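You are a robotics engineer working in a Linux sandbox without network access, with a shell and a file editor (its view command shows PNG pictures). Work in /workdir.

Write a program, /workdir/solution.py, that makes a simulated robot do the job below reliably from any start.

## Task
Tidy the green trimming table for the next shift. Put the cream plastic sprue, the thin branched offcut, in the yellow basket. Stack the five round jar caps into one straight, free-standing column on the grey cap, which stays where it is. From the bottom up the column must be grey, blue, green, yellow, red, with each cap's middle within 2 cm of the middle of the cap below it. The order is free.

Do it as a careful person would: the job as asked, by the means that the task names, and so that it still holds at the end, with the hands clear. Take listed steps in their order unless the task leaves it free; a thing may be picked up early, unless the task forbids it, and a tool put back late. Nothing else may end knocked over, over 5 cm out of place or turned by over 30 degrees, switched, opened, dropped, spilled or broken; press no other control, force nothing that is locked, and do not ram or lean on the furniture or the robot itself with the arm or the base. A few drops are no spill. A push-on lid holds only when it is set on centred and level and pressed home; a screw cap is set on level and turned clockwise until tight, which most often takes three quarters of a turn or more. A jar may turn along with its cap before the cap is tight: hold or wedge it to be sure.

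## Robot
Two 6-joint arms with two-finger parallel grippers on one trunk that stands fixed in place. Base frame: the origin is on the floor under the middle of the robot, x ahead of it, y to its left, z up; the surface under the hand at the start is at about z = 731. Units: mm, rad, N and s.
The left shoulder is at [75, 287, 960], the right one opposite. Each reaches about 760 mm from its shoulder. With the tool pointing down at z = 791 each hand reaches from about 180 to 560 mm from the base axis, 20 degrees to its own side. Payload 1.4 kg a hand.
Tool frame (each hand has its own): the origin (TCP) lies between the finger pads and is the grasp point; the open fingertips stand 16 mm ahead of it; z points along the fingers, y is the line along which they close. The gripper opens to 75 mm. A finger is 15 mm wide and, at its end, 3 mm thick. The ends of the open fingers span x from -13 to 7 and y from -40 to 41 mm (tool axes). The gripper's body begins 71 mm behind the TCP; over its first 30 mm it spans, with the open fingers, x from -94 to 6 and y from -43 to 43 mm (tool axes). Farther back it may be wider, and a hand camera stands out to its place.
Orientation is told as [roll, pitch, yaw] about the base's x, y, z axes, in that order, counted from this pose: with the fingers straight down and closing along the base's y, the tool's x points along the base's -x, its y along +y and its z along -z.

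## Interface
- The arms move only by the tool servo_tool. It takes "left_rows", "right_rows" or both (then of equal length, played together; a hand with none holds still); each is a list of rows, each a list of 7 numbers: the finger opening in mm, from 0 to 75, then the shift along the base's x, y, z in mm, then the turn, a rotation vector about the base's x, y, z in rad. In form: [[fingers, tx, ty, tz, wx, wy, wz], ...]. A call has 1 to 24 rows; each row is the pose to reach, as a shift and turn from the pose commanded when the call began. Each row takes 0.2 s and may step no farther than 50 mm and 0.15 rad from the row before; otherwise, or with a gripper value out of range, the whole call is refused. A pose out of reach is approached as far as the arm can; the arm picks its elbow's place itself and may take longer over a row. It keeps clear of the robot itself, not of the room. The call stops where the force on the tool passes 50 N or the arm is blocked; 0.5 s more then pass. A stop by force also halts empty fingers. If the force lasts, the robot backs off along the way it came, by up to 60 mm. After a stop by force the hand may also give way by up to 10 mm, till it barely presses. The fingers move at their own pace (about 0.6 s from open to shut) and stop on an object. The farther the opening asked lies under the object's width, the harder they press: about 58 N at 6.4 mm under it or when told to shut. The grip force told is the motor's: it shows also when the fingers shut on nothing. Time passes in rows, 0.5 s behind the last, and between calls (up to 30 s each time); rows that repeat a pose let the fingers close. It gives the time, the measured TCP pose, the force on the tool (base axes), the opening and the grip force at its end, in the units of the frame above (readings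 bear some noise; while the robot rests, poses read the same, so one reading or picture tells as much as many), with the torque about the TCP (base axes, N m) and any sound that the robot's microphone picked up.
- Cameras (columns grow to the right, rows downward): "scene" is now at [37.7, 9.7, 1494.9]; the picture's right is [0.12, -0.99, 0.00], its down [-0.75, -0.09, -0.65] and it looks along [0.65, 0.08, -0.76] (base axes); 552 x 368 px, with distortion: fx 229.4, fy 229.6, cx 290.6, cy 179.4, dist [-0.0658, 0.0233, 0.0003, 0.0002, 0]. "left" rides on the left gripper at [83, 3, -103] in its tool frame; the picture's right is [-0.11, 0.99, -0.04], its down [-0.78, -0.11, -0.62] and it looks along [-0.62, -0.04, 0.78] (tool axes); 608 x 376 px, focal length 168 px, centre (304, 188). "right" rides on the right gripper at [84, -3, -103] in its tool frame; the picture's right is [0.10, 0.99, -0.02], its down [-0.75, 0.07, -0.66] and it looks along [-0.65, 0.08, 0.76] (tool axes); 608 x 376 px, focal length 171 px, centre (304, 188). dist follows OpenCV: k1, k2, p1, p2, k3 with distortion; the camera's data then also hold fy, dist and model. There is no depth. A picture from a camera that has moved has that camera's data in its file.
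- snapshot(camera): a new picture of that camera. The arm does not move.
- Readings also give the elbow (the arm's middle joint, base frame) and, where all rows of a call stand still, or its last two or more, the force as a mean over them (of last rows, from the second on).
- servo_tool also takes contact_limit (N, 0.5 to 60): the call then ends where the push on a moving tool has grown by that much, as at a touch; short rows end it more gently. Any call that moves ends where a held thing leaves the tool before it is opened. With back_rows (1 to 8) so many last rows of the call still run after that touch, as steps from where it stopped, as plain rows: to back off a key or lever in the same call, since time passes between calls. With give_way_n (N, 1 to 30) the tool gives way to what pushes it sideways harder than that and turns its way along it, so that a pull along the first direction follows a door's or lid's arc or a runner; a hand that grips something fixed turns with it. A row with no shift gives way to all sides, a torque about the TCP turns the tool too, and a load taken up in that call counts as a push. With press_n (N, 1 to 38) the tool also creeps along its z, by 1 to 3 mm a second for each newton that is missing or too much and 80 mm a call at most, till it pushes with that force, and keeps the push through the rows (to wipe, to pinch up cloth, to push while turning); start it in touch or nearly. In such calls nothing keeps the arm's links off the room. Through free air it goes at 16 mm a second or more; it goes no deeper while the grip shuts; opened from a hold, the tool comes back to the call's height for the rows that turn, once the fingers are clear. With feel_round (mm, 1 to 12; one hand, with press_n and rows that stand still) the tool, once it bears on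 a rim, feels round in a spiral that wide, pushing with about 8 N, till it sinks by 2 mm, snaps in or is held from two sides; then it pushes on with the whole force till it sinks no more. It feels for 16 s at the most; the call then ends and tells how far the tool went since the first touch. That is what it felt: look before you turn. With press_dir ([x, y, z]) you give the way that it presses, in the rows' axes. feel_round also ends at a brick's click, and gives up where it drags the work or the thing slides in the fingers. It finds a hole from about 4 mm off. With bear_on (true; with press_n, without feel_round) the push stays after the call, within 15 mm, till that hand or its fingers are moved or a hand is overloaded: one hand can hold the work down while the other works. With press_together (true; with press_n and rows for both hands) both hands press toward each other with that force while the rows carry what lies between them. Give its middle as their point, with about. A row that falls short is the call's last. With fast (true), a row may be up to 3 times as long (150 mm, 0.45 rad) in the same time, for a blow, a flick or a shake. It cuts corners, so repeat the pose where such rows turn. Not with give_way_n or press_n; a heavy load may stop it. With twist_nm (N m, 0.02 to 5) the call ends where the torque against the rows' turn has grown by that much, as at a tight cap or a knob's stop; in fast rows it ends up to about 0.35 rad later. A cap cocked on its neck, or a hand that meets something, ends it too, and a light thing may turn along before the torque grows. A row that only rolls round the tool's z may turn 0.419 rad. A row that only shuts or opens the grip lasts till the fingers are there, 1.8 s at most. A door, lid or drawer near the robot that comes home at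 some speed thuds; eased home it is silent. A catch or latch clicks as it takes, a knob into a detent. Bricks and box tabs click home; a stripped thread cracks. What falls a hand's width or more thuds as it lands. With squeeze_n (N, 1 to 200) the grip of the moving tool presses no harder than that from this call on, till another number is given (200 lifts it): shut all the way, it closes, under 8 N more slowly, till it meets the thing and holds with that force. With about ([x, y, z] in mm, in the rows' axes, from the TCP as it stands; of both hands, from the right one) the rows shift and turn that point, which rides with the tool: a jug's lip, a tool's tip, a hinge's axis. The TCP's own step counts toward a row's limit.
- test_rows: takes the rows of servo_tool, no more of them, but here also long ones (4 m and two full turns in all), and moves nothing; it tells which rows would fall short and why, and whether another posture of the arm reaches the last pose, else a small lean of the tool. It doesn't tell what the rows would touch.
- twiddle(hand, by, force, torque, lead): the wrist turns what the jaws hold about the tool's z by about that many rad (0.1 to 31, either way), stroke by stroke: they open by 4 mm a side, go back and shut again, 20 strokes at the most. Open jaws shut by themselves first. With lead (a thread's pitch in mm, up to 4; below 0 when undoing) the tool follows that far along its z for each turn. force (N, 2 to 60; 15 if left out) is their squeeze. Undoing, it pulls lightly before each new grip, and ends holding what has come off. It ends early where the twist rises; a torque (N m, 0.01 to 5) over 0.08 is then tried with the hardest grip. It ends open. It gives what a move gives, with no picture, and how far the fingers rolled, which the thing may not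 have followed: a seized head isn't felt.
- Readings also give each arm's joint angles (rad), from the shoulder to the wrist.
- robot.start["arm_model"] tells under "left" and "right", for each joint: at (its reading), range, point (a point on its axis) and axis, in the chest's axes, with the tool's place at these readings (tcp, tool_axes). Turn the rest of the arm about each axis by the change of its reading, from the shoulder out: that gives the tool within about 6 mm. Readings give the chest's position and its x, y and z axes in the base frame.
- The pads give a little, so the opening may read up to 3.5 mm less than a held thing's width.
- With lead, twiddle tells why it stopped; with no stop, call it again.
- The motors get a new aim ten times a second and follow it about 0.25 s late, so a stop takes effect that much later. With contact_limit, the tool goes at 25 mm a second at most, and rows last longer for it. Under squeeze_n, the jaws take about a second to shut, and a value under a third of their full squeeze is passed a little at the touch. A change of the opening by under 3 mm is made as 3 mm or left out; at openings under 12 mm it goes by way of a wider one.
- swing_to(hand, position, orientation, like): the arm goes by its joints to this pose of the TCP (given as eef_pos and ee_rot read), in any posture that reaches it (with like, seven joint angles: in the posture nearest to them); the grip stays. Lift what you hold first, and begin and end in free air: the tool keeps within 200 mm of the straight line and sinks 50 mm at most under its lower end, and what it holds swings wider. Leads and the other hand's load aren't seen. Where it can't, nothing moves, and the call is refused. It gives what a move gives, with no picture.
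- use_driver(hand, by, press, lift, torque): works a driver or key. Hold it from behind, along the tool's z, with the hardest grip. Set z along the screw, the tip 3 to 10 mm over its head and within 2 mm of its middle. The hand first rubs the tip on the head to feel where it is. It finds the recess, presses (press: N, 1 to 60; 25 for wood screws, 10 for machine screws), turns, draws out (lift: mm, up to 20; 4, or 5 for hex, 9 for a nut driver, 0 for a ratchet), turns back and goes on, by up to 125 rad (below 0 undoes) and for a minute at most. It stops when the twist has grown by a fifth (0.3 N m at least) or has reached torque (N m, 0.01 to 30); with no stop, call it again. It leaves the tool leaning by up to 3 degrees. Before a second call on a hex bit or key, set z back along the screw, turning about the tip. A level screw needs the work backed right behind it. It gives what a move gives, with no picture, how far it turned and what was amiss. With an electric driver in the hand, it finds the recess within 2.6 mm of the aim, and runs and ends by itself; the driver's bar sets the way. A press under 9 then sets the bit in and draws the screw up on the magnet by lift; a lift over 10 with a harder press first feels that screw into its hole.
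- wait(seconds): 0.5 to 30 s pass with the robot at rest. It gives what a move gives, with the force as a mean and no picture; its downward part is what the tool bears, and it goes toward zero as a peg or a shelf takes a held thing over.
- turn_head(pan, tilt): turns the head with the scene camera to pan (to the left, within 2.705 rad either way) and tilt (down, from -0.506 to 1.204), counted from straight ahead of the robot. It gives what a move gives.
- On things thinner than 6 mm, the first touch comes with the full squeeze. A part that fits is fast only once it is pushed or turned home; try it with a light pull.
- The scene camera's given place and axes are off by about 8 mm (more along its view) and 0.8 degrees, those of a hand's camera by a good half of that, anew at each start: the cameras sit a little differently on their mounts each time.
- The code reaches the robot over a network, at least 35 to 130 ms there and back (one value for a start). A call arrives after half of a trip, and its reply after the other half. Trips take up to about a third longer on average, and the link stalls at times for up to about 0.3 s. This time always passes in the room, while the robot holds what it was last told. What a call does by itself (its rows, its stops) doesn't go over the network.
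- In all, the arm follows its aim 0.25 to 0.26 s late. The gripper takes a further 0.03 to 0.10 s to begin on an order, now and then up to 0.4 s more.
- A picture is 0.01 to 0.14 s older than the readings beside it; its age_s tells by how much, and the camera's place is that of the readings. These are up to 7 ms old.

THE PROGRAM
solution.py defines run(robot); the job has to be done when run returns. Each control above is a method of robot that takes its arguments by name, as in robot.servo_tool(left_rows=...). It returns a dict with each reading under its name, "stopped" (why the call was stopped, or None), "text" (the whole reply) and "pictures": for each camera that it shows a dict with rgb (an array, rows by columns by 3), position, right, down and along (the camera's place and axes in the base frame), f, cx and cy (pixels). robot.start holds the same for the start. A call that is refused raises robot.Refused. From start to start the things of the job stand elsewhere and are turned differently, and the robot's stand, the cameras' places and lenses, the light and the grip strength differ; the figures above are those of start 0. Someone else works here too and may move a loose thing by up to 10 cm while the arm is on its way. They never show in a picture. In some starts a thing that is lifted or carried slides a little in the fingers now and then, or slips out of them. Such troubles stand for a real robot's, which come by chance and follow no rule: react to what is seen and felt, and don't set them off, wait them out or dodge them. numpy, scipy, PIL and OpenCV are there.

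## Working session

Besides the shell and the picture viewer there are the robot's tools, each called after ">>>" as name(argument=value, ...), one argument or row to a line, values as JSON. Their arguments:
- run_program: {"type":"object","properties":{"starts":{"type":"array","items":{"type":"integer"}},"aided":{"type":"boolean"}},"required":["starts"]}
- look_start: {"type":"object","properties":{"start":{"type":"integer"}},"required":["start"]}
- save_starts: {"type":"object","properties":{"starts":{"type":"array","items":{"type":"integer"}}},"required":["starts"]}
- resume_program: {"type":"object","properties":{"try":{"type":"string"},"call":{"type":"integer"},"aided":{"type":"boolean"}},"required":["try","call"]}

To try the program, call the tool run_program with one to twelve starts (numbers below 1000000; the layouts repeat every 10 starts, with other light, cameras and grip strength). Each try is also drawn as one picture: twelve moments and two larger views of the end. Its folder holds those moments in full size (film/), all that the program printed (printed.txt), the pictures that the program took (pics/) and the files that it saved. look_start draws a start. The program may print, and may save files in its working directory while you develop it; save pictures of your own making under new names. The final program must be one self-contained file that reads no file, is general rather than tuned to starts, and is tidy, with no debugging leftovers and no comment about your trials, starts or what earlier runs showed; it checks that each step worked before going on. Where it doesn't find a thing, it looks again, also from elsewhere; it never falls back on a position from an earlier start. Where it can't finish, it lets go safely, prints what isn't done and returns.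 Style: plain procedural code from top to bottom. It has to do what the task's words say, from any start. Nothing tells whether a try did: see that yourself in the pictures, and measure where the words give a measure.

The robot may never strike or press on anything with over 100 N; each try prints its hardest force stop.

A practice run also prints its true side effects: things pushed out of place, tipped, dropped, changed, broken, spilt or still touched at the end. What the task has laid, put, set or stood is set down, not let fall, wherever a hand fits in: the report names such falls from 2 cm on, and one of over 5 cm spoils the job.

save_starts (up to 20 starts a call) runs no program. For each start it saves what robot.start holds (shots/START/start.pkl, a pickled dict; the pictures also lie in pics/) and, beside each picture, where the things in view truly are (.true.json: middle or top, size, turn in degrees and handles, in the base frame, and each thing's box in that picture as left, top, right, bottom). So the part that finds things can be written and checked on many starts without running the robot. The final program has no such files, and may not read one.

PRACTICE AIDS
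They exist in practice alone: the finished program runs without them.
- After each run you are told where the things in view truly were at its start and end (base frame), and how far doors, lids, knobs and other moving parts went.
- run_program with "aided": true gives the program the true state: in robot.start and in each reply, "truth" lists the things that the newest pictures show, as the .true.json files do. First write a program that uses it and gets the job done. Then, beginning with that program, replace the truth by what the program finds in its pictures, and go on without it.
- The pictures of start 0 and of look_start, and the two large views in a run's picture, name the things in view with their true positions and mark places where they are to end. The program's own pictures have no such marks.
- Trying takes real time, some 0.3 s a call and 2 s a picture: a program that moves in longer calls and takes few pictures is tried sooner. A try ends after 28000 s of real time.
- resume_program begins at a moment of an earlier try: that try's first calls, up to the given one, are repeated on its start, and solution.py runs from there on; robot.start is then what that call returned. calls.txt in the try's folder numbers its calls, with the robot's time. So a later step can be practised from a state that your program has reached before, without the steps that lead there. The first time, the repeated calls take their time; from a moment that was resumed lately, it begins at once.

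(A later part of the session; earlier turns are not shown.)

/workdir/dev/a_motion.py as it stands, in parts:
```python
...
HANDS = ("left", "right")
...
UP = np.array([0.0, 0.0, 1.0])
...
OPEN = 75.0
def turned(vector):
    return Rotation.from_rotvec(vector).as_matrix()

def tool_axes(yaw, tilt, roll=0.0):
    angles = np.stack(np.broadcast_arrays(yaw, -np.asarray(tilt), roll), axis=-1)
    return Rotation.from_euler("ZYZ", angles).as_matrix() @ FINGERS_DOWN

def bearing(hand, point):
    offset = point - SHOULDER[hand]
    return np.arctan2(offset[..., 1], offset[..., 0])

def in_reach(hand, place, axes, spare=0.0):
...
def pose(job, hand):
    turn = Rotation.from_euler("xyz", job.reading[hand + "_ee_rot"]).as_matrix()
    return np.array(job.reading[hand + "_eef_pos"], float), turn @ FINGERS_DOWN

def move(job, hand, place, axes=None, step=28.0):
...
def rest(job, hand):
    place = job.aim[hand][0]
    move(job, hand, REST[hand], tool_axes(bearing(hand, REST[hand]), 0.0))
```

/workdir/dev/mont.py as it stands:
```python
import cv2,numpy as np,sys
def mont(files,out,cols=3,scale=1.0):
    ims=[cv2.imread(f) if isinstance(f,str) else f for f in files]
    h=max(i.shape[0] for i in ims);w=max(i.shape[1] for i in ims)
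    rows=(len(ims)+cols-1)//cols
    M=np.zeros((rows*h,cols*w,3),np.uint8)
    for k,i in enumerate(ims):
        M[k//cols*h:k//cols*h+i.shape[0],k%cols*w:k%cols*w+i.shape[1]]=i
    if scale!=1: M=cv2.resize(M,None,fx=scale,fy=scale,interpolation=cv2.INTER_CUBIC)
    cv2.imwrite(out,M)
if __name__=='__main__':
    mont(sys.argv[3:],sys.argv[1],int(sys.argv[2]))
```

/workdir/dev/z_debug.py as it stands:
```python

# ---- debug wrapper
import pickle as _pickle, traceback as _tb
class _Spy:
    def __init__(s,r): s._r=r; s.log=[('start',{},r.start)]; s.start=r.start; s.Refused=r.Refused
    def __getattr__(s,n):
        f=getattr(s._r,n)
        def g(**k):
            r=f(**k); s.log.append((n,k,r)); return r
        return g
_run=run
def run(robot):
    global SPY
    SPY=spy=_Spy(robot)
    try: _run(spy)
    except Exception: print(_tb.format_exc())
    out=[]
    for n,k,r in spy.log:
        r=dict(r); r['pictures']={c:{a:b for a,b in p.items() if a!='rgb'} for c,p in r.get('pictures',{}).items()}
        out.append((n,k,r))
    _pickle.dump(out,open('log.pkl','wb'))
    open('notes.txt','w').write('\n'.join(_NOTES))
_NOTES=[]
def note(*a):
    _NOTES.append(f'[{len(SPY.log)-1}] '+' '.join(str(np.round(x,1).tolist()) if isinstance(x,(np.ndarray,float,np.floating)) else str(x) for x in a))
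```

View /workdir/dev/m1.png

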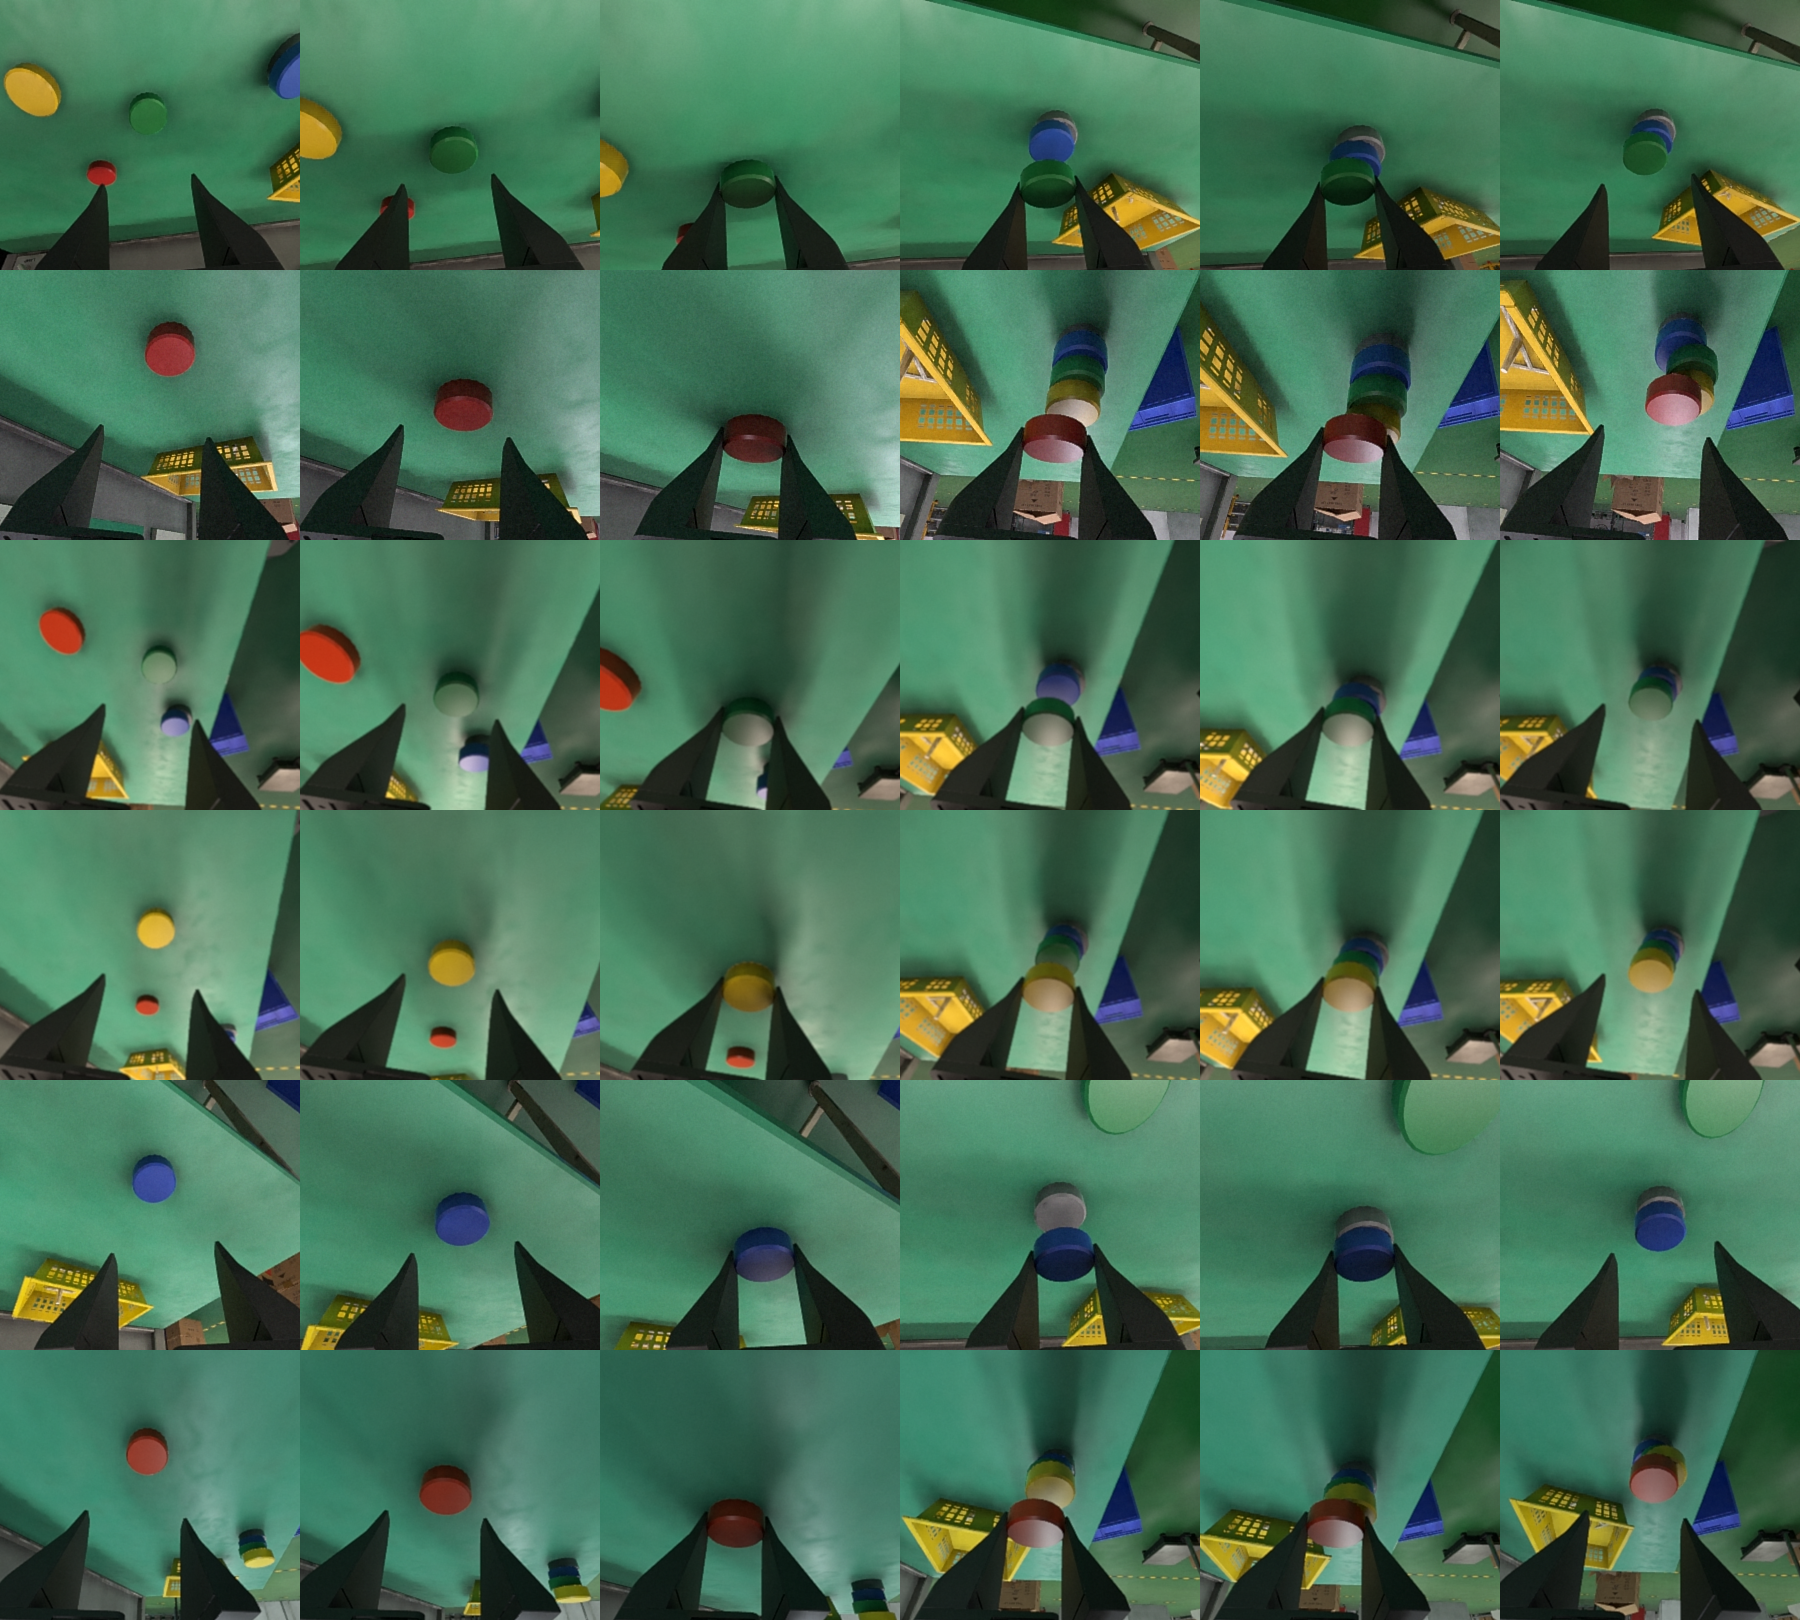

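```bash
cd /workdir/dev; cat > data.py <<'E'
import pickle,glob,cv2,numpy as np
from scipy.spatial.transform import Rotation as Rot
DOWN=np.diag([-1.,1,-1])
NAMES=('sprue','basket','blue','grey','green','yellow','red')
def rpose(r,h): return np.array(r[h+'_eef_pos']),Rot.from_euler('xyz',r[h+'_ee_rot']).as_matrix()@DOWN
def load(run):
    L=pickle.load(open(f'{run}/log.pkl','rb'));files=sorted(glob.glob(f'{run}/pics/*.png'),key=lambda f:int(f.split('/')[-1].split('_')[0]))[3:];out=[];k=0
    for i,(n,a,r) in enumerate(L):
        if 'left_eef_pos' in r: last=r
        if n=='snapshot':
            c=a['camera'];p=dict(r['pictures'][c]);assert c in files[k]
            p['rgb']=cv2.imread(files[k])[...,::-1].copy();out.append(dict(call=i,cam=c,pic=p,reading=last,truth=r.get('truth'),file=files[k]));k+=1
    return out
def shot(s): return pickle.load(open(f'/workdir/shots/{s}/start.pkl','rb'))
E
cat > tips.py <<'E'
from data import *
from mont import mont
ims=[]
for s in range(8):
    d=shot(s)
    for h in ('left','right'):
        c=d['pictures'][h];p,R=rpose(d,h);A=np.array([c['right'],c['down'],c['along']])
        print(s,h,np.round((c['position']-p)@R,1),np.round(c['along']@R,2),c['f'],c['cx'],c['cy'],c.get('dist'))
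        im=cv2.resize(c['rgb'][130:290,194:414,::-1],None,fx=2,fy=2,interpolation=cv2.INTER_CUBIC)
        for sg in(-1,1):
            P=np.array([[7,37.5*sg,16],[7,40.5*sg,16],[-6,37.5*sg,16],[7,37.5*sg,-20],[7,48.5*sg,-20],[-31,37.5*sg,-20]])
            C=(P@R.T+p-c['position'])@A.T;uv=C[:,:2]/C[:,2:]*c['f']+[c['cx'],c['cy']]
            for u in uv: cv2.circle(im,tuple(np.int32((u-[194,130])*2*16)),24,(0,0,255),-1,cv2.LINE_AA,4)
        ims.append(im)
mont(ims[:12],'c.png',4)
E
python3 tips.py
```

```text
0 left [  84.1    2.3 -103. ] [-0.62 -0.04  0.78] 168.1 304.0 188.0 None
0 right [  83.9   -2.2 -102.9] [-0.65  0.08  0.76] 171.3 304.0 188.0 None
1 left [  82.9    9.  -104.9] [-0.64 -0.06  0.77] 166.0 304.0 188.0 None
1 right [  84.1  -11.1 -104.8] [-0.64  0.09  0.76] 195.6 304.0 188.0 None
2 left [  87.     2.8 -107.8] [-0.61 -0.12  0.79] 196.2 304.0 188.0 None
2 right [  84.8   -3.8 -102.6] [-0.55  0.03  0.83] 193.9 304.0 188.0 None
3 left [  82.5    9.2 -102.3] [-0.66 -0.1   0.74] 193.1 304.0 188.0 None
3 right [  83.8   -2.7 -103.4] [-0.66  0.04  0.75] 199.1 304.0 188.0 None
4 left [  77.2   10.1 -103.3] [-0.6  -0.11  0.79] 182.1 304.0 188.0 None
4 right [  77.1   -5.2 -104.4] [-0.67  0.02  0.74] 187.7 304.0 188.0 None
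5 left [  81.    11.4 -103.8] [-0.62 -0.09  0.78] 178.1 304.0 188.0 None
5 right [  81.    -3.2 -106.1] [-0.62  0.03  0.78] 165.8 304.0 188.0 None
6 left [  81.7   11.6 -106.8] [-0.55 -0.    0.84] 177.0 304.0 188.0 None
6 right [  79.5   -4.8 -104.7] [-0.59  0.09  0.8 ] 177.0 304.0 188.0 None
7 left [  88.2    3.4 -107.4] [-0.56 -0.09  0.82] 204.1 304.0 188.0 None
7 right [  85.3   -2.2 -102.6] [-0.63  0.02  0.78] 170.2 304.0 188.0 None
```

View /workdir/dev/c.png

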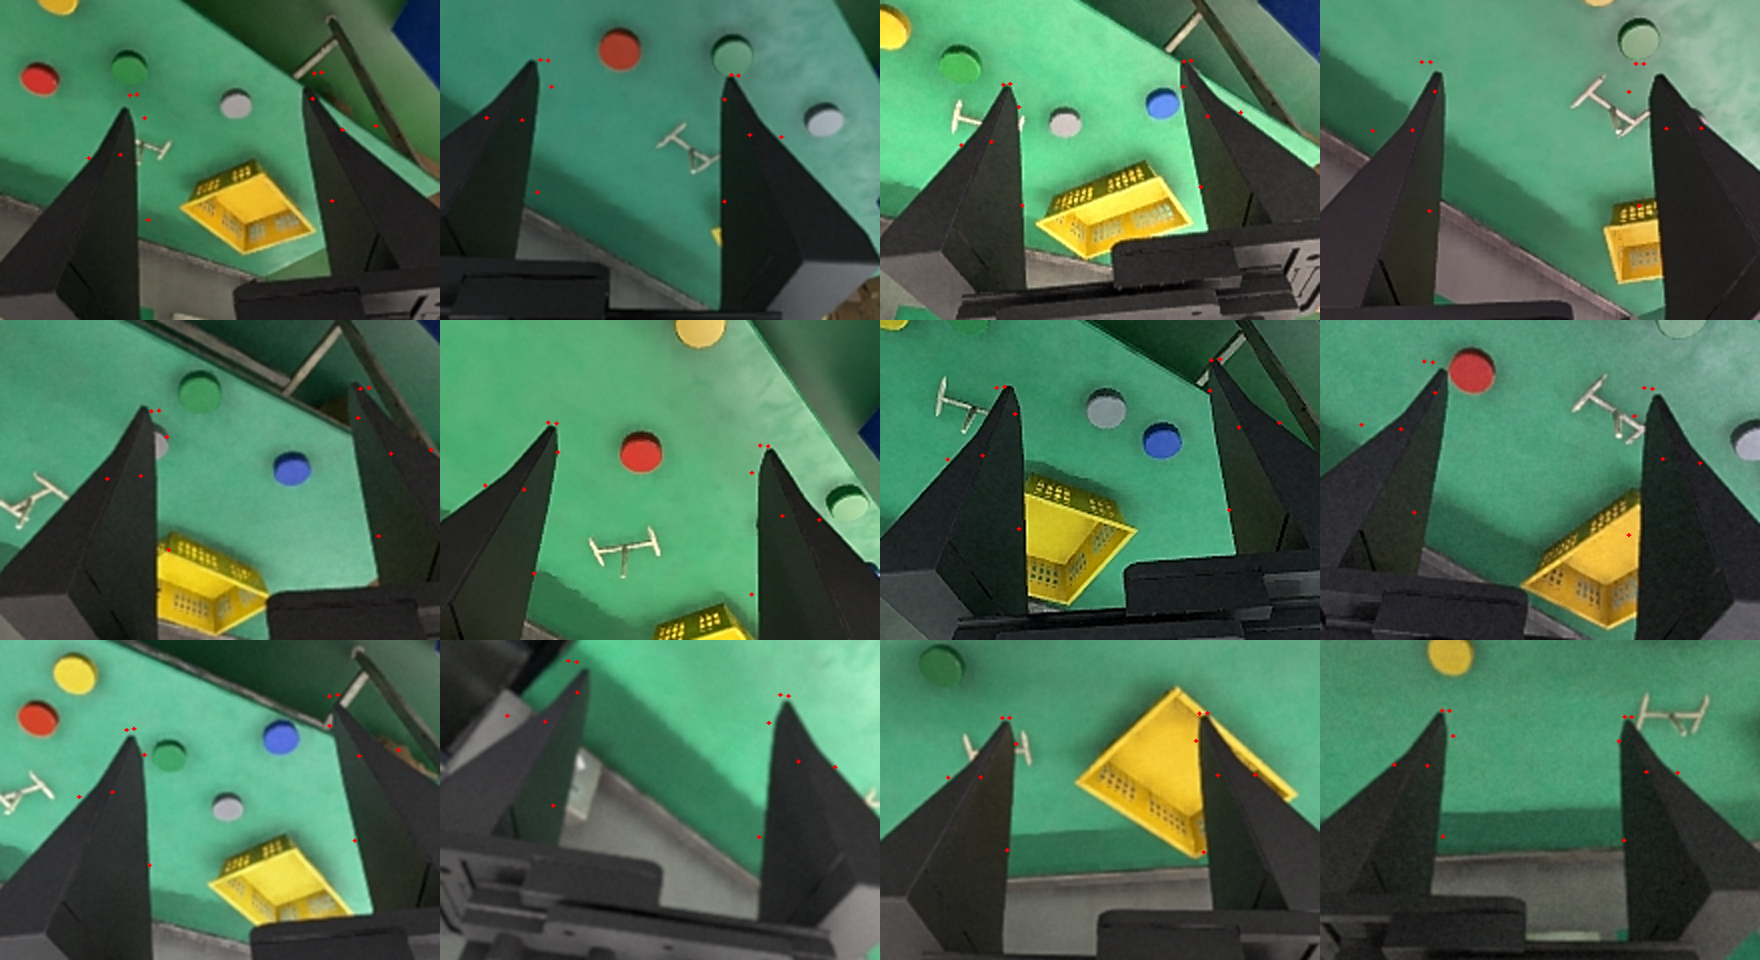

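>>> save_starts(
  starts=[20,21,22,23,24,25,26,27,28,29,30,31,32,33,34,35,36,37,38,39],
)

```text
shots/20: start.pkl, pics/000_scene.true.json, pics/000_right.true.json, pics/000_left.true.json
shots/21: start.pkl, pics/000_scene.true.json, pics/000_right.true.json, pics/000_left.true.json
shots/22: start.pkl, pics/000_scene.true.json, pics/000_right.true.json, pics/000_left.true.json
shots/23: start.pkl, pics/000_scene.true.json, pics/000_right.true.json, pics/000_left.true.json
shots/24: start.pkl, pics/000_scene.true.json, pics/000_right.true.json, pics/000_left.true.json
shots/25: start.pkl, pics/000_scene.true.json, pics/000_right.true.json, pics/000_left.true.json
shots/26: start.pkl, pics/000_scene.true.json, pics/000_right.true.json, pics/000_left.true.json
shots/27: start.pkl, pics/000_scene.true.json, pics/000_right.true.json, pics/000_left.true.json
shots/28: start.pkl, pics/000_scene.true.json, pics/000_right.true.json, pics/000_left.true.json
shots/29: start.pkl, pics/000_scene.true.json, pics/000_right.true.json, pics/000_left.true.json
shots/30: start.pkl, pics/000_scene.true.json, pics/000_right.true.json, pics/000_left.true.json
shots/31: start.pkl, pics/000_scene.true.json, pics/000_right.true.json, pics/000_left.true.json
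shots/32: start.pkl, pics/000_scene.true.json, pics/000_right.true.json, pics/000_left.true.json
shots/33: start.pkl, pics/000_scene.true.json, pics/000_right.true.json, pics/000_left.true.json
shots/34: start.pkl, pics/000_scene.true.json, pics/000_right.true.json, pics/000_left.true.json
shots/35: start.pkl, pics/000_scene.true.json, pics/000_right.true.json, pics/000_left.true.json
shots/36: start.pkl, pics/000_scene.true.json, pics/000_right.true.json, pics/000_left.true.json
shots/37: start.pkl, pics/000_scene.true.json, pics/000_right.true.json, pics/000_left.true.json
shots/38: start.pkl, pics/000_scene.true.json, pics/000_right.true.json, pics/000_left.true.json
shots/39: start.pkl, pics/000_scene.true.json, pics/000_right.true.json, pics/000_left.true.json
```

```bash
cd /workdir/dev; cat > a_main2.py <<'E'

def run(robot):
    job = SimpleNamespace(robot=robot, reading=robot.start, fingers=dict.fromkeys(HANDS, OPEN))
    job.aim = {hand: pose(job, hand) for hand in HANDS}
    for hand in HANDS: rest(job, hand)
    job.reading=robot.turn_head(pan=0.0,tilt=1.0)
    T=dict(zip(('sprue','basket','blue','grey','green','yellow','red'),robot.snapshot(camera='scene')['truth']))
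    def tilt_for(hand,P,lo,hi):
        for t in range(lo,hi,3):
            if in_reach(hand,P,tool_axes(bearing(hand,P),np.radians(t)),8): return t
        return None
    for hand in HANDS:
        for c,lo,h in (('grey',10,90),('green',10,55),('sprue',30,65)):
            P=np.array(T[c]['centre'])+UP*h
            t=tilt_for(hand,P,lo,48)
            if t is None: continue
            move(job,hand,P+UP*50,tool_axes(bearing(hand,P),np.radians(t)))
            move(job,hand,P);note(c);robot.snapshot(camera=hand)
            move(job,hand,P+UP*50)
        rest(job,hand)
E
(cat a_motion.py a_main2.py | sed 's/print(/note(/'; cat z_debug.py) > ../solution.py
```

```text
(no output)
```

>>> run_program(
  starts=[1,4,5,6,8,9],
  aided=true,
)

```text
start 1: the program ran to its end; ended at 48 s after 30 calls; force stops 0; side effects: none; picture: runs/006_start1/film.png
truly, at the start (base frame, mm): sprue middle [523.0, -43.0, 745.0], turned 58.0 degrees; runner basket middle [749.0, 110.0, 749.0], turned 110.0 degrees; jar closure middle [533.0, 204.0, 729.0], turned 27.0 degrees; jar closure middle [539.0, 65.0, 729.0], turned -7.0 degrees; jar closure middle [419.0, -35.0, 729.0], turned 4.0 degrees; jar closure middle [358.0, -92.0, 729.0], turned -110.0 degrees; jar closure middle [343.0, -207.0, 729.0], turned -59.0 degrees; work sheet clipboard middle [666.0, -370.0, 1018.0], turned -133.0 degrees; first piece clipboard middle [495.0, -555.0, 1018.0], turned -133.0 degrees
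truly, at the end (base frame, mm): sprue middle [523.0, -43.0, 745.0], turned 58.0 degrees; runner basket middle [749.0, 110.0, 749.0], turned 110.0 degrees; jar closure middle [533.0, 204.0, 729.0], turned 27.0 degrees; jar closure middle [539.0, 65.0, 729.0], turned -7.0 degrees; jar closure middle [419.0, -35.0, 729.0], turned 4.0 degrees; jar closure middle [358.0, -92.0, 729.0], turned -110.0 degrees; jar closure middle [343.0, -207.0, 729.0], turned -59.0 degrees; first piece clipboard middle [495.0, -555.0, 1018.0], turned -133.0 degrees; table two lamp switch middle [379.0, -618.0, 779.0], turned to 0.0 degrees (shut 0.0, open 90.0); work sheet clipboard middle [666.0, -370.0, 1018.0], turned -133.0 degrees
truly, parts that move: table two lamp switch turns from 0 (shut) to 90 (open) degrees: 0 at the start, 0 to 0 on the way, 0 at the end

start 4: the program ran to its end; ended at 50 s after 31 calls; force stops 0; side effects: none; picture: runs/006_start4/film.png
truly, at the start (base frame, mm): sprue middle [482.0, -199.0, 756.0], turned -84.0 degrees; runner basket middle [775.0, 137.0, 761.0], turned 20.0 degrees; jar closure middle [484.0, 189.0, 742.0], turned -70.0 degrees; jar closure middle [585.0, 90.0, 742.0], turned 147.0 degrees; jar closure middle [474.0, 40.0, 742.0], turned -143.0 degrees; jar closure middle [334.0, -23.0, 742.0], turned 116.0 degrees; jar closure middle [376.0, -99.0, 742.0], turned 53.0 degrees; table two lamp switch middle [426.0, -613.0, 792.0], turned to 0.0 degrees (shut 0.0, open 90.0); first piece clipboard middle [538.0, -546.0, 1030.0], turned -131.0 degrees
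truly, at the end (base frame, mm): sprue middle [482.0, -199.0, 756.0], turned -84.0 degrees; runner basket middle [775.0, 137.0, 761.0], turned 20.0 degrees; jar closure middle [484.0, 189.0, 742.0], turned -70.0 degrees; jar closure middle [585.0, 90.0, 742.0], turned 147.0 degrees; jar closure middle [474.0, 40.0, 742.0], turned -143.0 degrees; jar closure middle [334.0, -23.0, 742.0], turned 116.0 degrees; jar closure middle [376.0, -99.0, 742.0], turned 53.0 degrees; first piece clipboard middle [538.0, -546.0, 1030.0], turned -131.0 degrees; table two lamp switch middle [426.0, -613.0, 792.0], turned to 0.0 degrees (shut 0.0, open 90.0)
truly, parts that move: table two lamp switch turns from 0 (shut) to 90 (open) degrees: 0 at the start, 0 to 0 on the way, 0 at the end

start 5: the program ran to its end; ended at 46 s after 30 calls; force stops 0; side effects: none; picture: runs/006_start5/film.png
truly, at the start (base frame, mm): sprue middle [486.0, 7.0, 734.0], turned -91.0 degrees; runner basket middle [522.0, 247.0, 740.0], turned 45.0 degrees; jar closure middle [270.0, 1.0, 720.0], turned -175.0 degrees; jar closure middle [306.0, 86.0, 720.0], turned -26.0 degrees; jar closure middle [363.0, -24.0, 720.0], turned 37.0 degrees; jar closure middle [404.0, -253.0, 720.0], turned 112.0 degrees; jar closure middle [305.0, -122.0, 720.0], turned 2.0 degrees; work sheet clipboard middle [780.0, -189.0, 1005.0], turned -89.0 degrees
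truly, at the end (base frame, mm): sprue middle [486.0, 7.0, 734.0], turned -91.0 degrees; runner basket middle [522.0, 247.0, 740.0], turned 45.0 degrees; jar closure middle [270.0, 1.0, 720.0], turned -175.0 degrees; jar closure middle [306.0, 86.0, 720.0], turned -26.0 degrees; jar closure middle [363.0, -24.0, 720.0], turned 37.0 degrees; jar closure middle [404.0, -253.0, 720.0], turned 112.0 degrees; jar closure middle [305.0, -122.0, 720.0], turned 2.0 degrees

start 6: the program ran to its end; ended at 46 s after 30 calls; force stops 0; side effects: none; picture: runs/006_start6/film.png
truly, at the start (base frame, mm): sprue middle [458.0, -98.0, 765.0], turned -100.0 degrees; runner basket middle [731.0, 45.0, 772.0], turned -71.0 degrees; jar closure middle [583.0, 153.0, 751.0], turned -32.0 degrees; jar closure middle [470.0, 116.0, 751.0], turned -144.0 degrees; jar closure middle [413.0, 28.0, 751.0], turned -145.0 degrees; jar closure middle [347.0, -66.0, 751.0], turned -62.0 degrees; jar closure middle [437.0, -225.0, 751.0], turned -178.0 degrees
truly, at the end (base frame, mm): sprue middle [458.0, -98.0, 765.0], turned -100.0 degrees; runner basket middle [731.0, 45.0, 772.0], turned -71.0 degrees; jar closure middle [583.0, 153.0, 751.0], turned -32.0 degrees; jar closure middle [470.0, 116.0, 751.0], turned -144.0 degrees; jar closure middle [488.0, 44.0, 751.0], turned -144.0 degrees; jar closure middle [347.0, -66.0, 751.0], turned -62.0 degrees; jar closure middle [437.0, -225.0, 751.0], turned -178.0 degrees; first piece clipboard middle [522.0, -570.0, 1049.0], turned -132.0 degrees; table two lamp switch middle [408.0, -633.0, 803.0], turned to -0.0 degrees (shut 0.0, open 90.0)
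truly, parts that move: table two lamp switch turns from 0 (shut) to 90 (open) degrees: -0 at the start, -0 to -0 on the way, -0 at the end

start 8: the program ran to its end; ended at 47 s after 30 calls; force stops 0; side effects: none; picture: runs/006_start8/film.png
truly, at the start (base frame, mm): sprue middle [564.0, -86.0, 726.0], turned 150.0 degrees; runner basket middle [692.0, 63.0, 731.0], turned 156.0 degrees; jar closure middle [501.0, 178.0, 711.0], turned 76.0 degrees; jar closure middle [478.0, 30.0, 711.0], turned -39.0 degrees; jar closure middle [364.0, 59.0, 711.0], turned 46.0 degrees; jar closure middle [315.0, -15.0, 711.0], turned 103.0 degrees; jar closure middle [408.0, -189.0, 711.0], turned -108.0 degrees; work sheet clipboard middle [648.0, -347.0, 989.0], turned -129.0 degrees; first piece clipboard middle [494.0, -534.0, 989.0], turned -129.0 degrees
truly, at the end (base frame, mm): sprue middle [564.0, -86.0, 726.0], turned 150.0 degrees; runner basket middle [692.0, 63.0, 731.0], turned 156.0 degrees; jar closure middle [501.0, 178.0, 711.0], turned 76.0 degrees; jar closure middle [478.0, 30.0, 711.0], turned -39.0 degrees; jar closure middle [364.0, 59.0, 711.0], turned 46.0 degrees; jar closure middle [315.0, -15.0, 711.0], turned 103.0 degrees; jar closure middle [408.0, -189.0, 711.0], turned -108.0 degrees; first piece clipboard middle [494.0, -534.0, 989.0], turned -129.0 degrees; work sheet clipboard middle [648.0, -347.0, 989.0], turned -129.0 degrees; table two lamp switch middle [387.0, -601.0, 760.0], turned to 0.0 degrees (shut 0.0, open 90.0)
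truly, parts that move: table two lamp switch turns from 0 (shut) to 90 (open) degrees: 0 at the start, 0 to 0 on the way, 0 at the end

start 9: the program ran to its end; ended at 42 s after 26 calls; force stops 0; side effects: none; picture: runs/006_start9/film.png
truly, at the start (base frame, mm): sprue middle [583.0, -203.0, 753.0], turned 16.0 degrees; runner basket middle [709.0, -16.0, 760.0], turned 105.0 degrees; jar closure middle [565.0, 119.0, 740.0], turned 112.0 degrees; jar closure middle [422.0, 42.0, 740.0], turned 64.0 degrees; jar closure middle [422.0, -152.0, 740.0], turned 124.0 degrees; jar closure middle [402.0, -45.0, 740.0], turned 56.0 degrees; jar closure middle [266.0, -198.0, 740.0], turned 168.0 degrees; work sheet clipboard middle [584.0, -482.0, 1031.0], turned -142.0 degrees
truly, at the end (base frame, mm): sprue middle [583.0, -203.0, 753.0], turned 16.0 degrees; runner basket middle [709.0, -16.0, 760.0], turned 105.0 degrees; jar closure middle [565.0, 119.0, 740.0], turned 112.0 degrees; jar closure middle [422.0, 42.0, 740.0], turned 64.0 degrees; jar closure middle [422.0, -152.0, 740.0], turned 124.0 degrees; jar closure middle [402.0, -45.0, 740.0], turned 56.0 degrees; jar closure middle [266.0, -198.0, 740.0], turned 168.0 degrees; first piece clipboard middle [385.0, -639.0, 1031.0], turned -142.0 degrees; work sheet clipboard middle [584.0, -482.0, 1031.0], turned -142.0 degrees; table two lamp switch middle [260.0, -682.0, 791.0], turned to 0.0 degrees (shut 0.0, open 90.0)
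truly, parts that move: table two lamp switch turns from 0 (shut) to 90 (open) degrees: 0 at the start, 0 to 0 on the way, 0 at the end
```

```bash
cd /workdir/dev; cat > col.py <<'E'
from data import *
import json
from mont import mont
rows={n:[] for n in NAMES};ims=[]
for s in range(40):
    d=shot(s);T=json.load(open(f'../shots/{s}/pics/000_scene.true.json'))['things']
    rgb=d['pictures']['scene']['rgb'];lab=cv2.cvtColor(rgb.astype('f')/255,cv2.COLOR_RGB2Lab)
    bg=cv2.cvtColor(cv2.medianBlur(rgb,35).astype('f')/255,cv2.COLOR_RGB2Lab)
    for n,t in zip(NAMES,T):
        if 'box' in t and n not in('sprue',):
            b=t['box']
            if min(b[2]-b[0],b[3]-b[1])<10:continue
            u,v=(b[0]+b[2])//2,(b[1]+b[3])//2-1
            c=np.median(lab[v-2:v+3,u-2:u+3].reshape(-1,3),0);g=bg[v,u]
            if g[1]>-15 or c[0]<25: continue
            f=lambda c:[c[0],np.hypot(c[1],c[2]),np.degrees(np.arctan2(c[2],c[1]))%360]
            rows[n].append(np.r_[f(c),f(g),c-g,f(c)[2]-f(g)[2]])
    b=T[4].get('box',[270,180,280,190]);ims.append(cv2.getRectSubPix(rgb[...,::-1].copy(),(200,160),(b[0]+.5,b[1]-20.5)))
np.set_printoptions(suppress=True,linewidth=150)
for n,r in rows.items():
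    if r: print(n,len(r));print(np.round(np.percentile(r,[0,50,100],axis=0)))
mont(ims,'c.png',8)
E
python3 col.py
```

```text
blue 10
[[ 33.  38. 285.  40.  17. 152. -21.  30. -61. 114.]
 [ 45.  43. 287.  52.  28. 164.  -8.  42. -53. 124.]
 [ 48.  61. 294.  66.  36. 173.  -0.  55. -44. 133.]]
grey 27
[[  47.    1.    3.   44.   19.  149.   -1.   23.  -18. -156.]
 [  61.    4.  183.   56.   34.  159.    3.   30.  -12.   28.]
 [  72.   10.  357.   66.   47.  168.   11.   39.   -6.  195.]]
green 40
[[ 35.  25. 141.  40.  22. 148. -10. -15.   3. -19.]
 [ 52.  42. 146.  54.  33. 156.  -2.  -4.   9. -10.]
 [ 66.  58. 154.  63.  47. 168.  14.   2.  17.  -3.]]
yellow 39
[[ 58.  42.  78.  45.  22. 143.   9.  22.  24. -75.]
 [ 68.  61.  88.  53.  34. 153.  16.  30.  45. -65.]
 [ 83.  77.  97.  67.  47. 163.  23.  43.  61. -53.]]
red 33
[[  32.   44.   26.   38.   17.  148.  -18.   57.    8. -134.]
 [  42.   61.   34.   54.   33.  157.  -11.   78.   19. -122.]
 [  51.   73.   41.   63.   46.  166.   -4.  102.   35. -111.]]
```

View /workdir/dev/c.png

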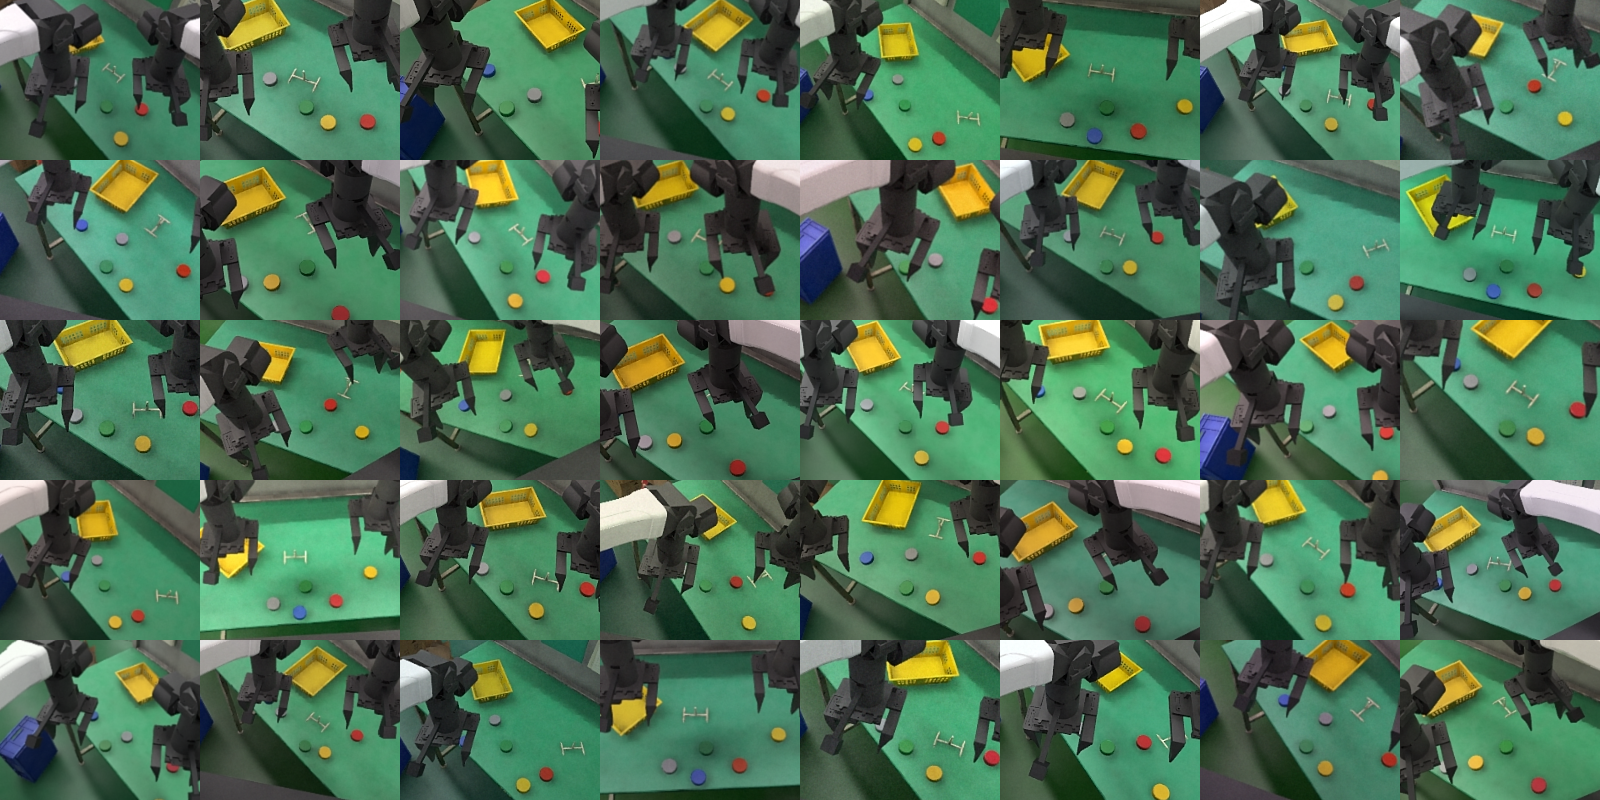

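```bash
cd /workdir/dev; cat > b_vision.py <<'E'
from a_motion import *

def unit(vectors):
    return vectors / np.maximum(np.linalg.norm(vectors, axis=-1, keepdims=True), 1e-9)

def make_view(picture):
    lab = cv2.cvtColor(picture["rgb"].astype(np.float32) / 255, cv2.COLOR_RGB2Lab)
    return SimpleNamespace(
        eye=np.array(picture["position"], float), pivot=None,
        axes=np.array([picture["right"], picture["down"], picture["along"]], float),
        focal=np.array([picture["f"], picture.get("fy", picture["f"])]),
        centre=np.array([picture["cx"], picture["cy"]]) - 0.5,
        dist=picture.get("dist", np.zeros(5)), lab=lab, edges=edge_map(lab, 0.9), soft_edges=edge_map(lab, 1.5))

def project(view, points):
    local = (points - view.eye) @ view.axes.T
    x, y = np.moveaxis(local[..., :2] / np.maximum(local[..., 2:], 5.0), -1, 0)
    k1, k2, p1, p2, k3 = view.dist
    r2 = x * x + y * y
    radial = 1 + r2 * (k1 + r2 * (k2 + r2 * k3))
    bent = (x * radial + 2 * p1 * x * y + p2 * (r2 + 2 * x * x), y * radial + 2 * p2 * x * y + p1 * (r2 + 2 * y * y))
    return np.stack(bent, axis=-1) * view.focal + view.centre

def sample(image, pixels):
    return cv2.remap(image, pixels.astype(np.float32), None, cv2.INTER_LINEAR)

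def edge_map(image, blur):
    down, right = np.gradient(ndimage.gaussian_filter(image, (blur, blur, 0)) * blur, axis=(0, 1))
    return np.stack([(right * right).sum(-1), (right * down).sum(-1), (down * down).sum(-1)], axis=-1)

def edge_strength(edges, normals):
    x, y = normals[..., 0], normals[..., 1]
    across = edges[..., 0] * x * x + 2 * edges[..., 1] * x * y + edges[..., 2] * y * y
    along = edges[..., 0] + edges[..., 2] - across
    return np.maximum(np.sqrt(abs(across)) - np.sqrt(abs(along)), 0)

def clarity(strength):
    return strength / (strength + 1.0)

def ring(radius, height, count=40):
    angles = np.arange(count) * 2 * np.pi / count
    return np.stack([radius * np.cos(angles), radius * np.sin(angles), np.full(count, height)], axis=-1)

def silhouette(pixels):
    hull = cv2.convexHull(pixels.astype(np.float32), returnPoints=False).ravel()
    return np.stack([hull, np.roll(hull, -1)], axis=-1)

def placed(thing, points):
    return thing.place + (points * thing.size) @ thing.axes.T

CH=0.045
def cap_outline(view, cap):
    corners = np.concatenate([ring(0.5, 0), ring(0.5, 0.88), ring(0.5-CH, 1)])
    return corners[silhouette(project(view, placed(cap, corners)))]

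def outline_samples(view, thing):
    segments = thing.outline(view, thing)
    ends = project(view, placed(thing, segments))
    lengths = np.minimum(np.linalg.norm(ends[:, 1] - ends[:, 0], axis=-1), 400)
    marks = np.interp((np.arange(120) + 0.5) / 120 * lengths.sum(), np.r_[0, np.cumsum(lengths)], np.arange(len(ends) + 1))
    first, second = np.moveaxis(segments[marks.astype(int)], 1, 0)
    points = first + (marks % 1)[:, None] * (second - first)
    pixels = project(view, placed(thing, points))
    along = unit(project(view, placed(thing, points + 0.01 * (second - first))) - pixels)
    seen = np.all((pixels > 3) & (pixels < np.array(view.lab.shape[1::-1]) - 4), axis=-1)
    return points[seen], pixels[seen], (along[:, ::-1] * [1, -1])[seen]

def changed(thing, **changes):
    return SimpleNamespace(**{**vars(thing), **changes})

def fit(view, guesses, search, shift=(30, 30, 3), lean=0.06, yaw=0.0, scale=0.0, shape=0.0, window=3.0):
    spread = np.array([*shift, lean, lean, yaw, scale, shape, shape])
    steps = np.arange(-search, search + 1)
    offsets = np.stack(np.meshgrid(steps, steps), axis=-1).reshape(-1, 2)
    best = -1
    for trial in guesses:
        points_, pixels, normals_ = outline_samples(view, trial)
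        if len(pixels) < 30: continue
        scores = clarity(edge_strength(sample(view.soft_edges, pixels[:, None] + offsets), normals_[:, None])).mean(0)
        scores -= 0.05 * (offsets ** 2).sum(-1) / search ** 2
        if scores.max() > best:
            best, guess, points, normals, targets = scores.max(), trial, points_, normals_, pixels + offsets[scores.argmax()]
    if best < 0: return changed(guesses[0], quality=0.0, lean=np.zeros(3))

    def varied(values):
        change = values * spread
        return changed(guess, place=guess.place + change[:3], lean=np.r_[change[3:5], 0], axes=turned(UP * change[5]) @ guess.axes,
                       size=guess.size * (1 + change[6] + [change[7], -change[7], change[8]]))

    def apparent(values):
        thing = varied(values)
        pivot, back = thing.place if view.pivot is None else view.pivot, turned(-thing.lean)
        return changed(thing, place=pivot + back @ (thing.place - pivot), axes=back @ thing.axes)

    def misfit(values):
        return np.sum((project(view, placed(apparent(values), points)) - targets) * normals, axis=-1)

    values, weights = np.zeros(9), np.full(len(points), 0.1)
    for width in np.geomspace(window, 1.2, 6):
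        values = least_squares(lambda v: np.r_[weights * misfit(v), v], values, method="lm").x
        points, pixels, normals = outline_samples(view, apparent(values))
        if len(points) < 30: return changed(guess, quality=0.0, lean=np.zeros(3))
        steps = np.linspace(-2 * width, 2 * width, 61)
        profile = edge_strength(sample(view.edges, pixels[:, None] + steps[:, None] * normals[:, None]), normals[:, None])
        peaks = profile * (profile >= ndimage.maximum_filter1d(profile, 5, mode="constant", cval=np.inf))
        pick = (np.sqrt(peaks) * np.exp(-0.5 * (steps / width) ** 2)).argmax(1)
        gaps, clear = steps[pick], clarity(peaks[np.arange(len(pick)), pick])
        targets = pixels + gaps[:, None] * normals
        weights = 0.6 * clear / np.sqrt(1 + (2 * gaps / width) ** 2)
    values = least_squares(lambda v: np.r_[weights * misfit(v), v], values, method="lm").x
    return changed(varied(values), quality=np.mean(clear * np.exp(-0.5 * misfit(values) ** 2)), apparent=apparent(values), coarse=best)

def thing(outline, place, size, axes=np.eye(3)):
    return SimpleNamespace(outline=outline, place=np.array(place, float), size=np.array(size, float), axes=axes)

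def draw(view,rgb,things,scale=3,R=None):
    im=cv2.resize(rgb[...,::-1],None,fx=scale,fy=scale,interpolation=cv2.INTER_CUBIC)
    for t in things:
        _,px,_=outline_samples(view,getattr(t,'apparent',t))
        for u in px[::2]: cv2.circle(im,tuple(np.int32(((u+.5)*scale-.5)*16)),12,(255,0,255),-1,cv2.LINE_AA,4)
    if R:
        c=px.mean(0)*scale if len(px) else np.array([300,200.]);im=cv2.getRectSubPix(im,(2*R,2*R),(float(int(c[0]))+.5,float(int(c[1]))+.5))
    return im
E
cat > tips2.py <<'E'
from b_vision import *
from data import *
from mont import mont
def make(P):
    # inner-back edge, tip, outer-front edge
    f=np.array([[P[0],37.5,-20],[P[1],37.5,0],[P[2],37.5,14],[P[3],38,16],[P[3],P[4],16],[6,P[5],0],[6,P[6],-15],[6,P[7],-30]])
    seg=np.stack([f[:-1],f[1:]],1);return np.concatenate([seg,seg*[1,-1,1]])
P=np.array([-31,-17,-6,5,40,43.5,47,54.])
V=[]
for s in range(40):
    d=shot(s)
    for h in HANDS: V.append((make_view(d['pictures'][h]),d['pictures'][h]['rgb'],*rpose(d,h)))
for it in range(4):
    S=make(P);out=[];ims=[];obs=[]
    for v,rgb,p,R in V:
        t=fit(v,[thing(lambda v,t:S,p+k*unit(p-v.eye),[1,1,1],R) for k in(-6,-3,0,3,6)],16,shift=(5,5,5),lean=.006,yaw=.006)
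        out.append(np.r_[(t.place-p)@R,t.quality]);ims.append(draw(v,rgb,[t],3,220)[130:310]);obs.append((v,t.apparent))
    out=np.array(out);g=out[:,3]>.55
    print(P.round(1),g.sum(),out[g].mean(0).round(2),out[g].std(0).round(2),np.sort(out[:,3])[:8].round(2))
    m=out[g,:3].mean(0)
    from scipy.optimize import minimize
    def cost(Q):
        S2=make(Q);c=0
        for (v,t),ok in list(zip(obs,g))[::2]:
            if ok:
                _,px,n=outline_samples(v,changed(t,outline=lambda v,t:S2,place=t.place-t.axes@m))
                c-=np.sqrt(edge_strength(sample(v.soft_edges if it<2 else v.edges,px[:,None]),n[:,None])).mean()
        return c+.002*((Q-P)**2).sum()
    P=minimize(cost,P,method='Powell',options=dict(maxfev=400)).x
mont(ims[:16],'c.png',4)
E
time python3 tips2.py
```

```text
[-31.  -17.   -6.    5.   40.   43.5  47.   54. ] 80 [ 0.13  0.33 -1.88  0.81] [3.53 3.22 4.58 0.03] [0.72 0.74 0.75 0.75 0.76 0.76 0.76 0.76]
[-29.3 -15.8  -4.    4.8  41.   43.1  46.4  52.9] 80 [ 0.18  0.32 -0.25  0.85] [3.55 3.24 4.6  0.03] [0.79 0.8  0.8  0.8  0.8  0.8  0.81 0.81]
[-29.2 -15.7  -4.    4.8  40.9  43.   46.4  52.9] 80 [ 0.18  0.32 -0.23  0.85] [3.55 3.24 4.6  0.03] [0.79 0.79 0.8  0.8  0.8  0.8  0.8  0.81]
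[-29.4 -16.   -4.    5.1  40.8  43.1  46.4  53. ] 80 [ 0.18  0.32 -0.39  0.86] [3.55 3.24 4.61 0.03] [0.8  0.8  0.8  0.8  0.8  0.8  0.81 0.81]
real	0m30.087s
user	0m29.720s
sys	0m1.757s
```

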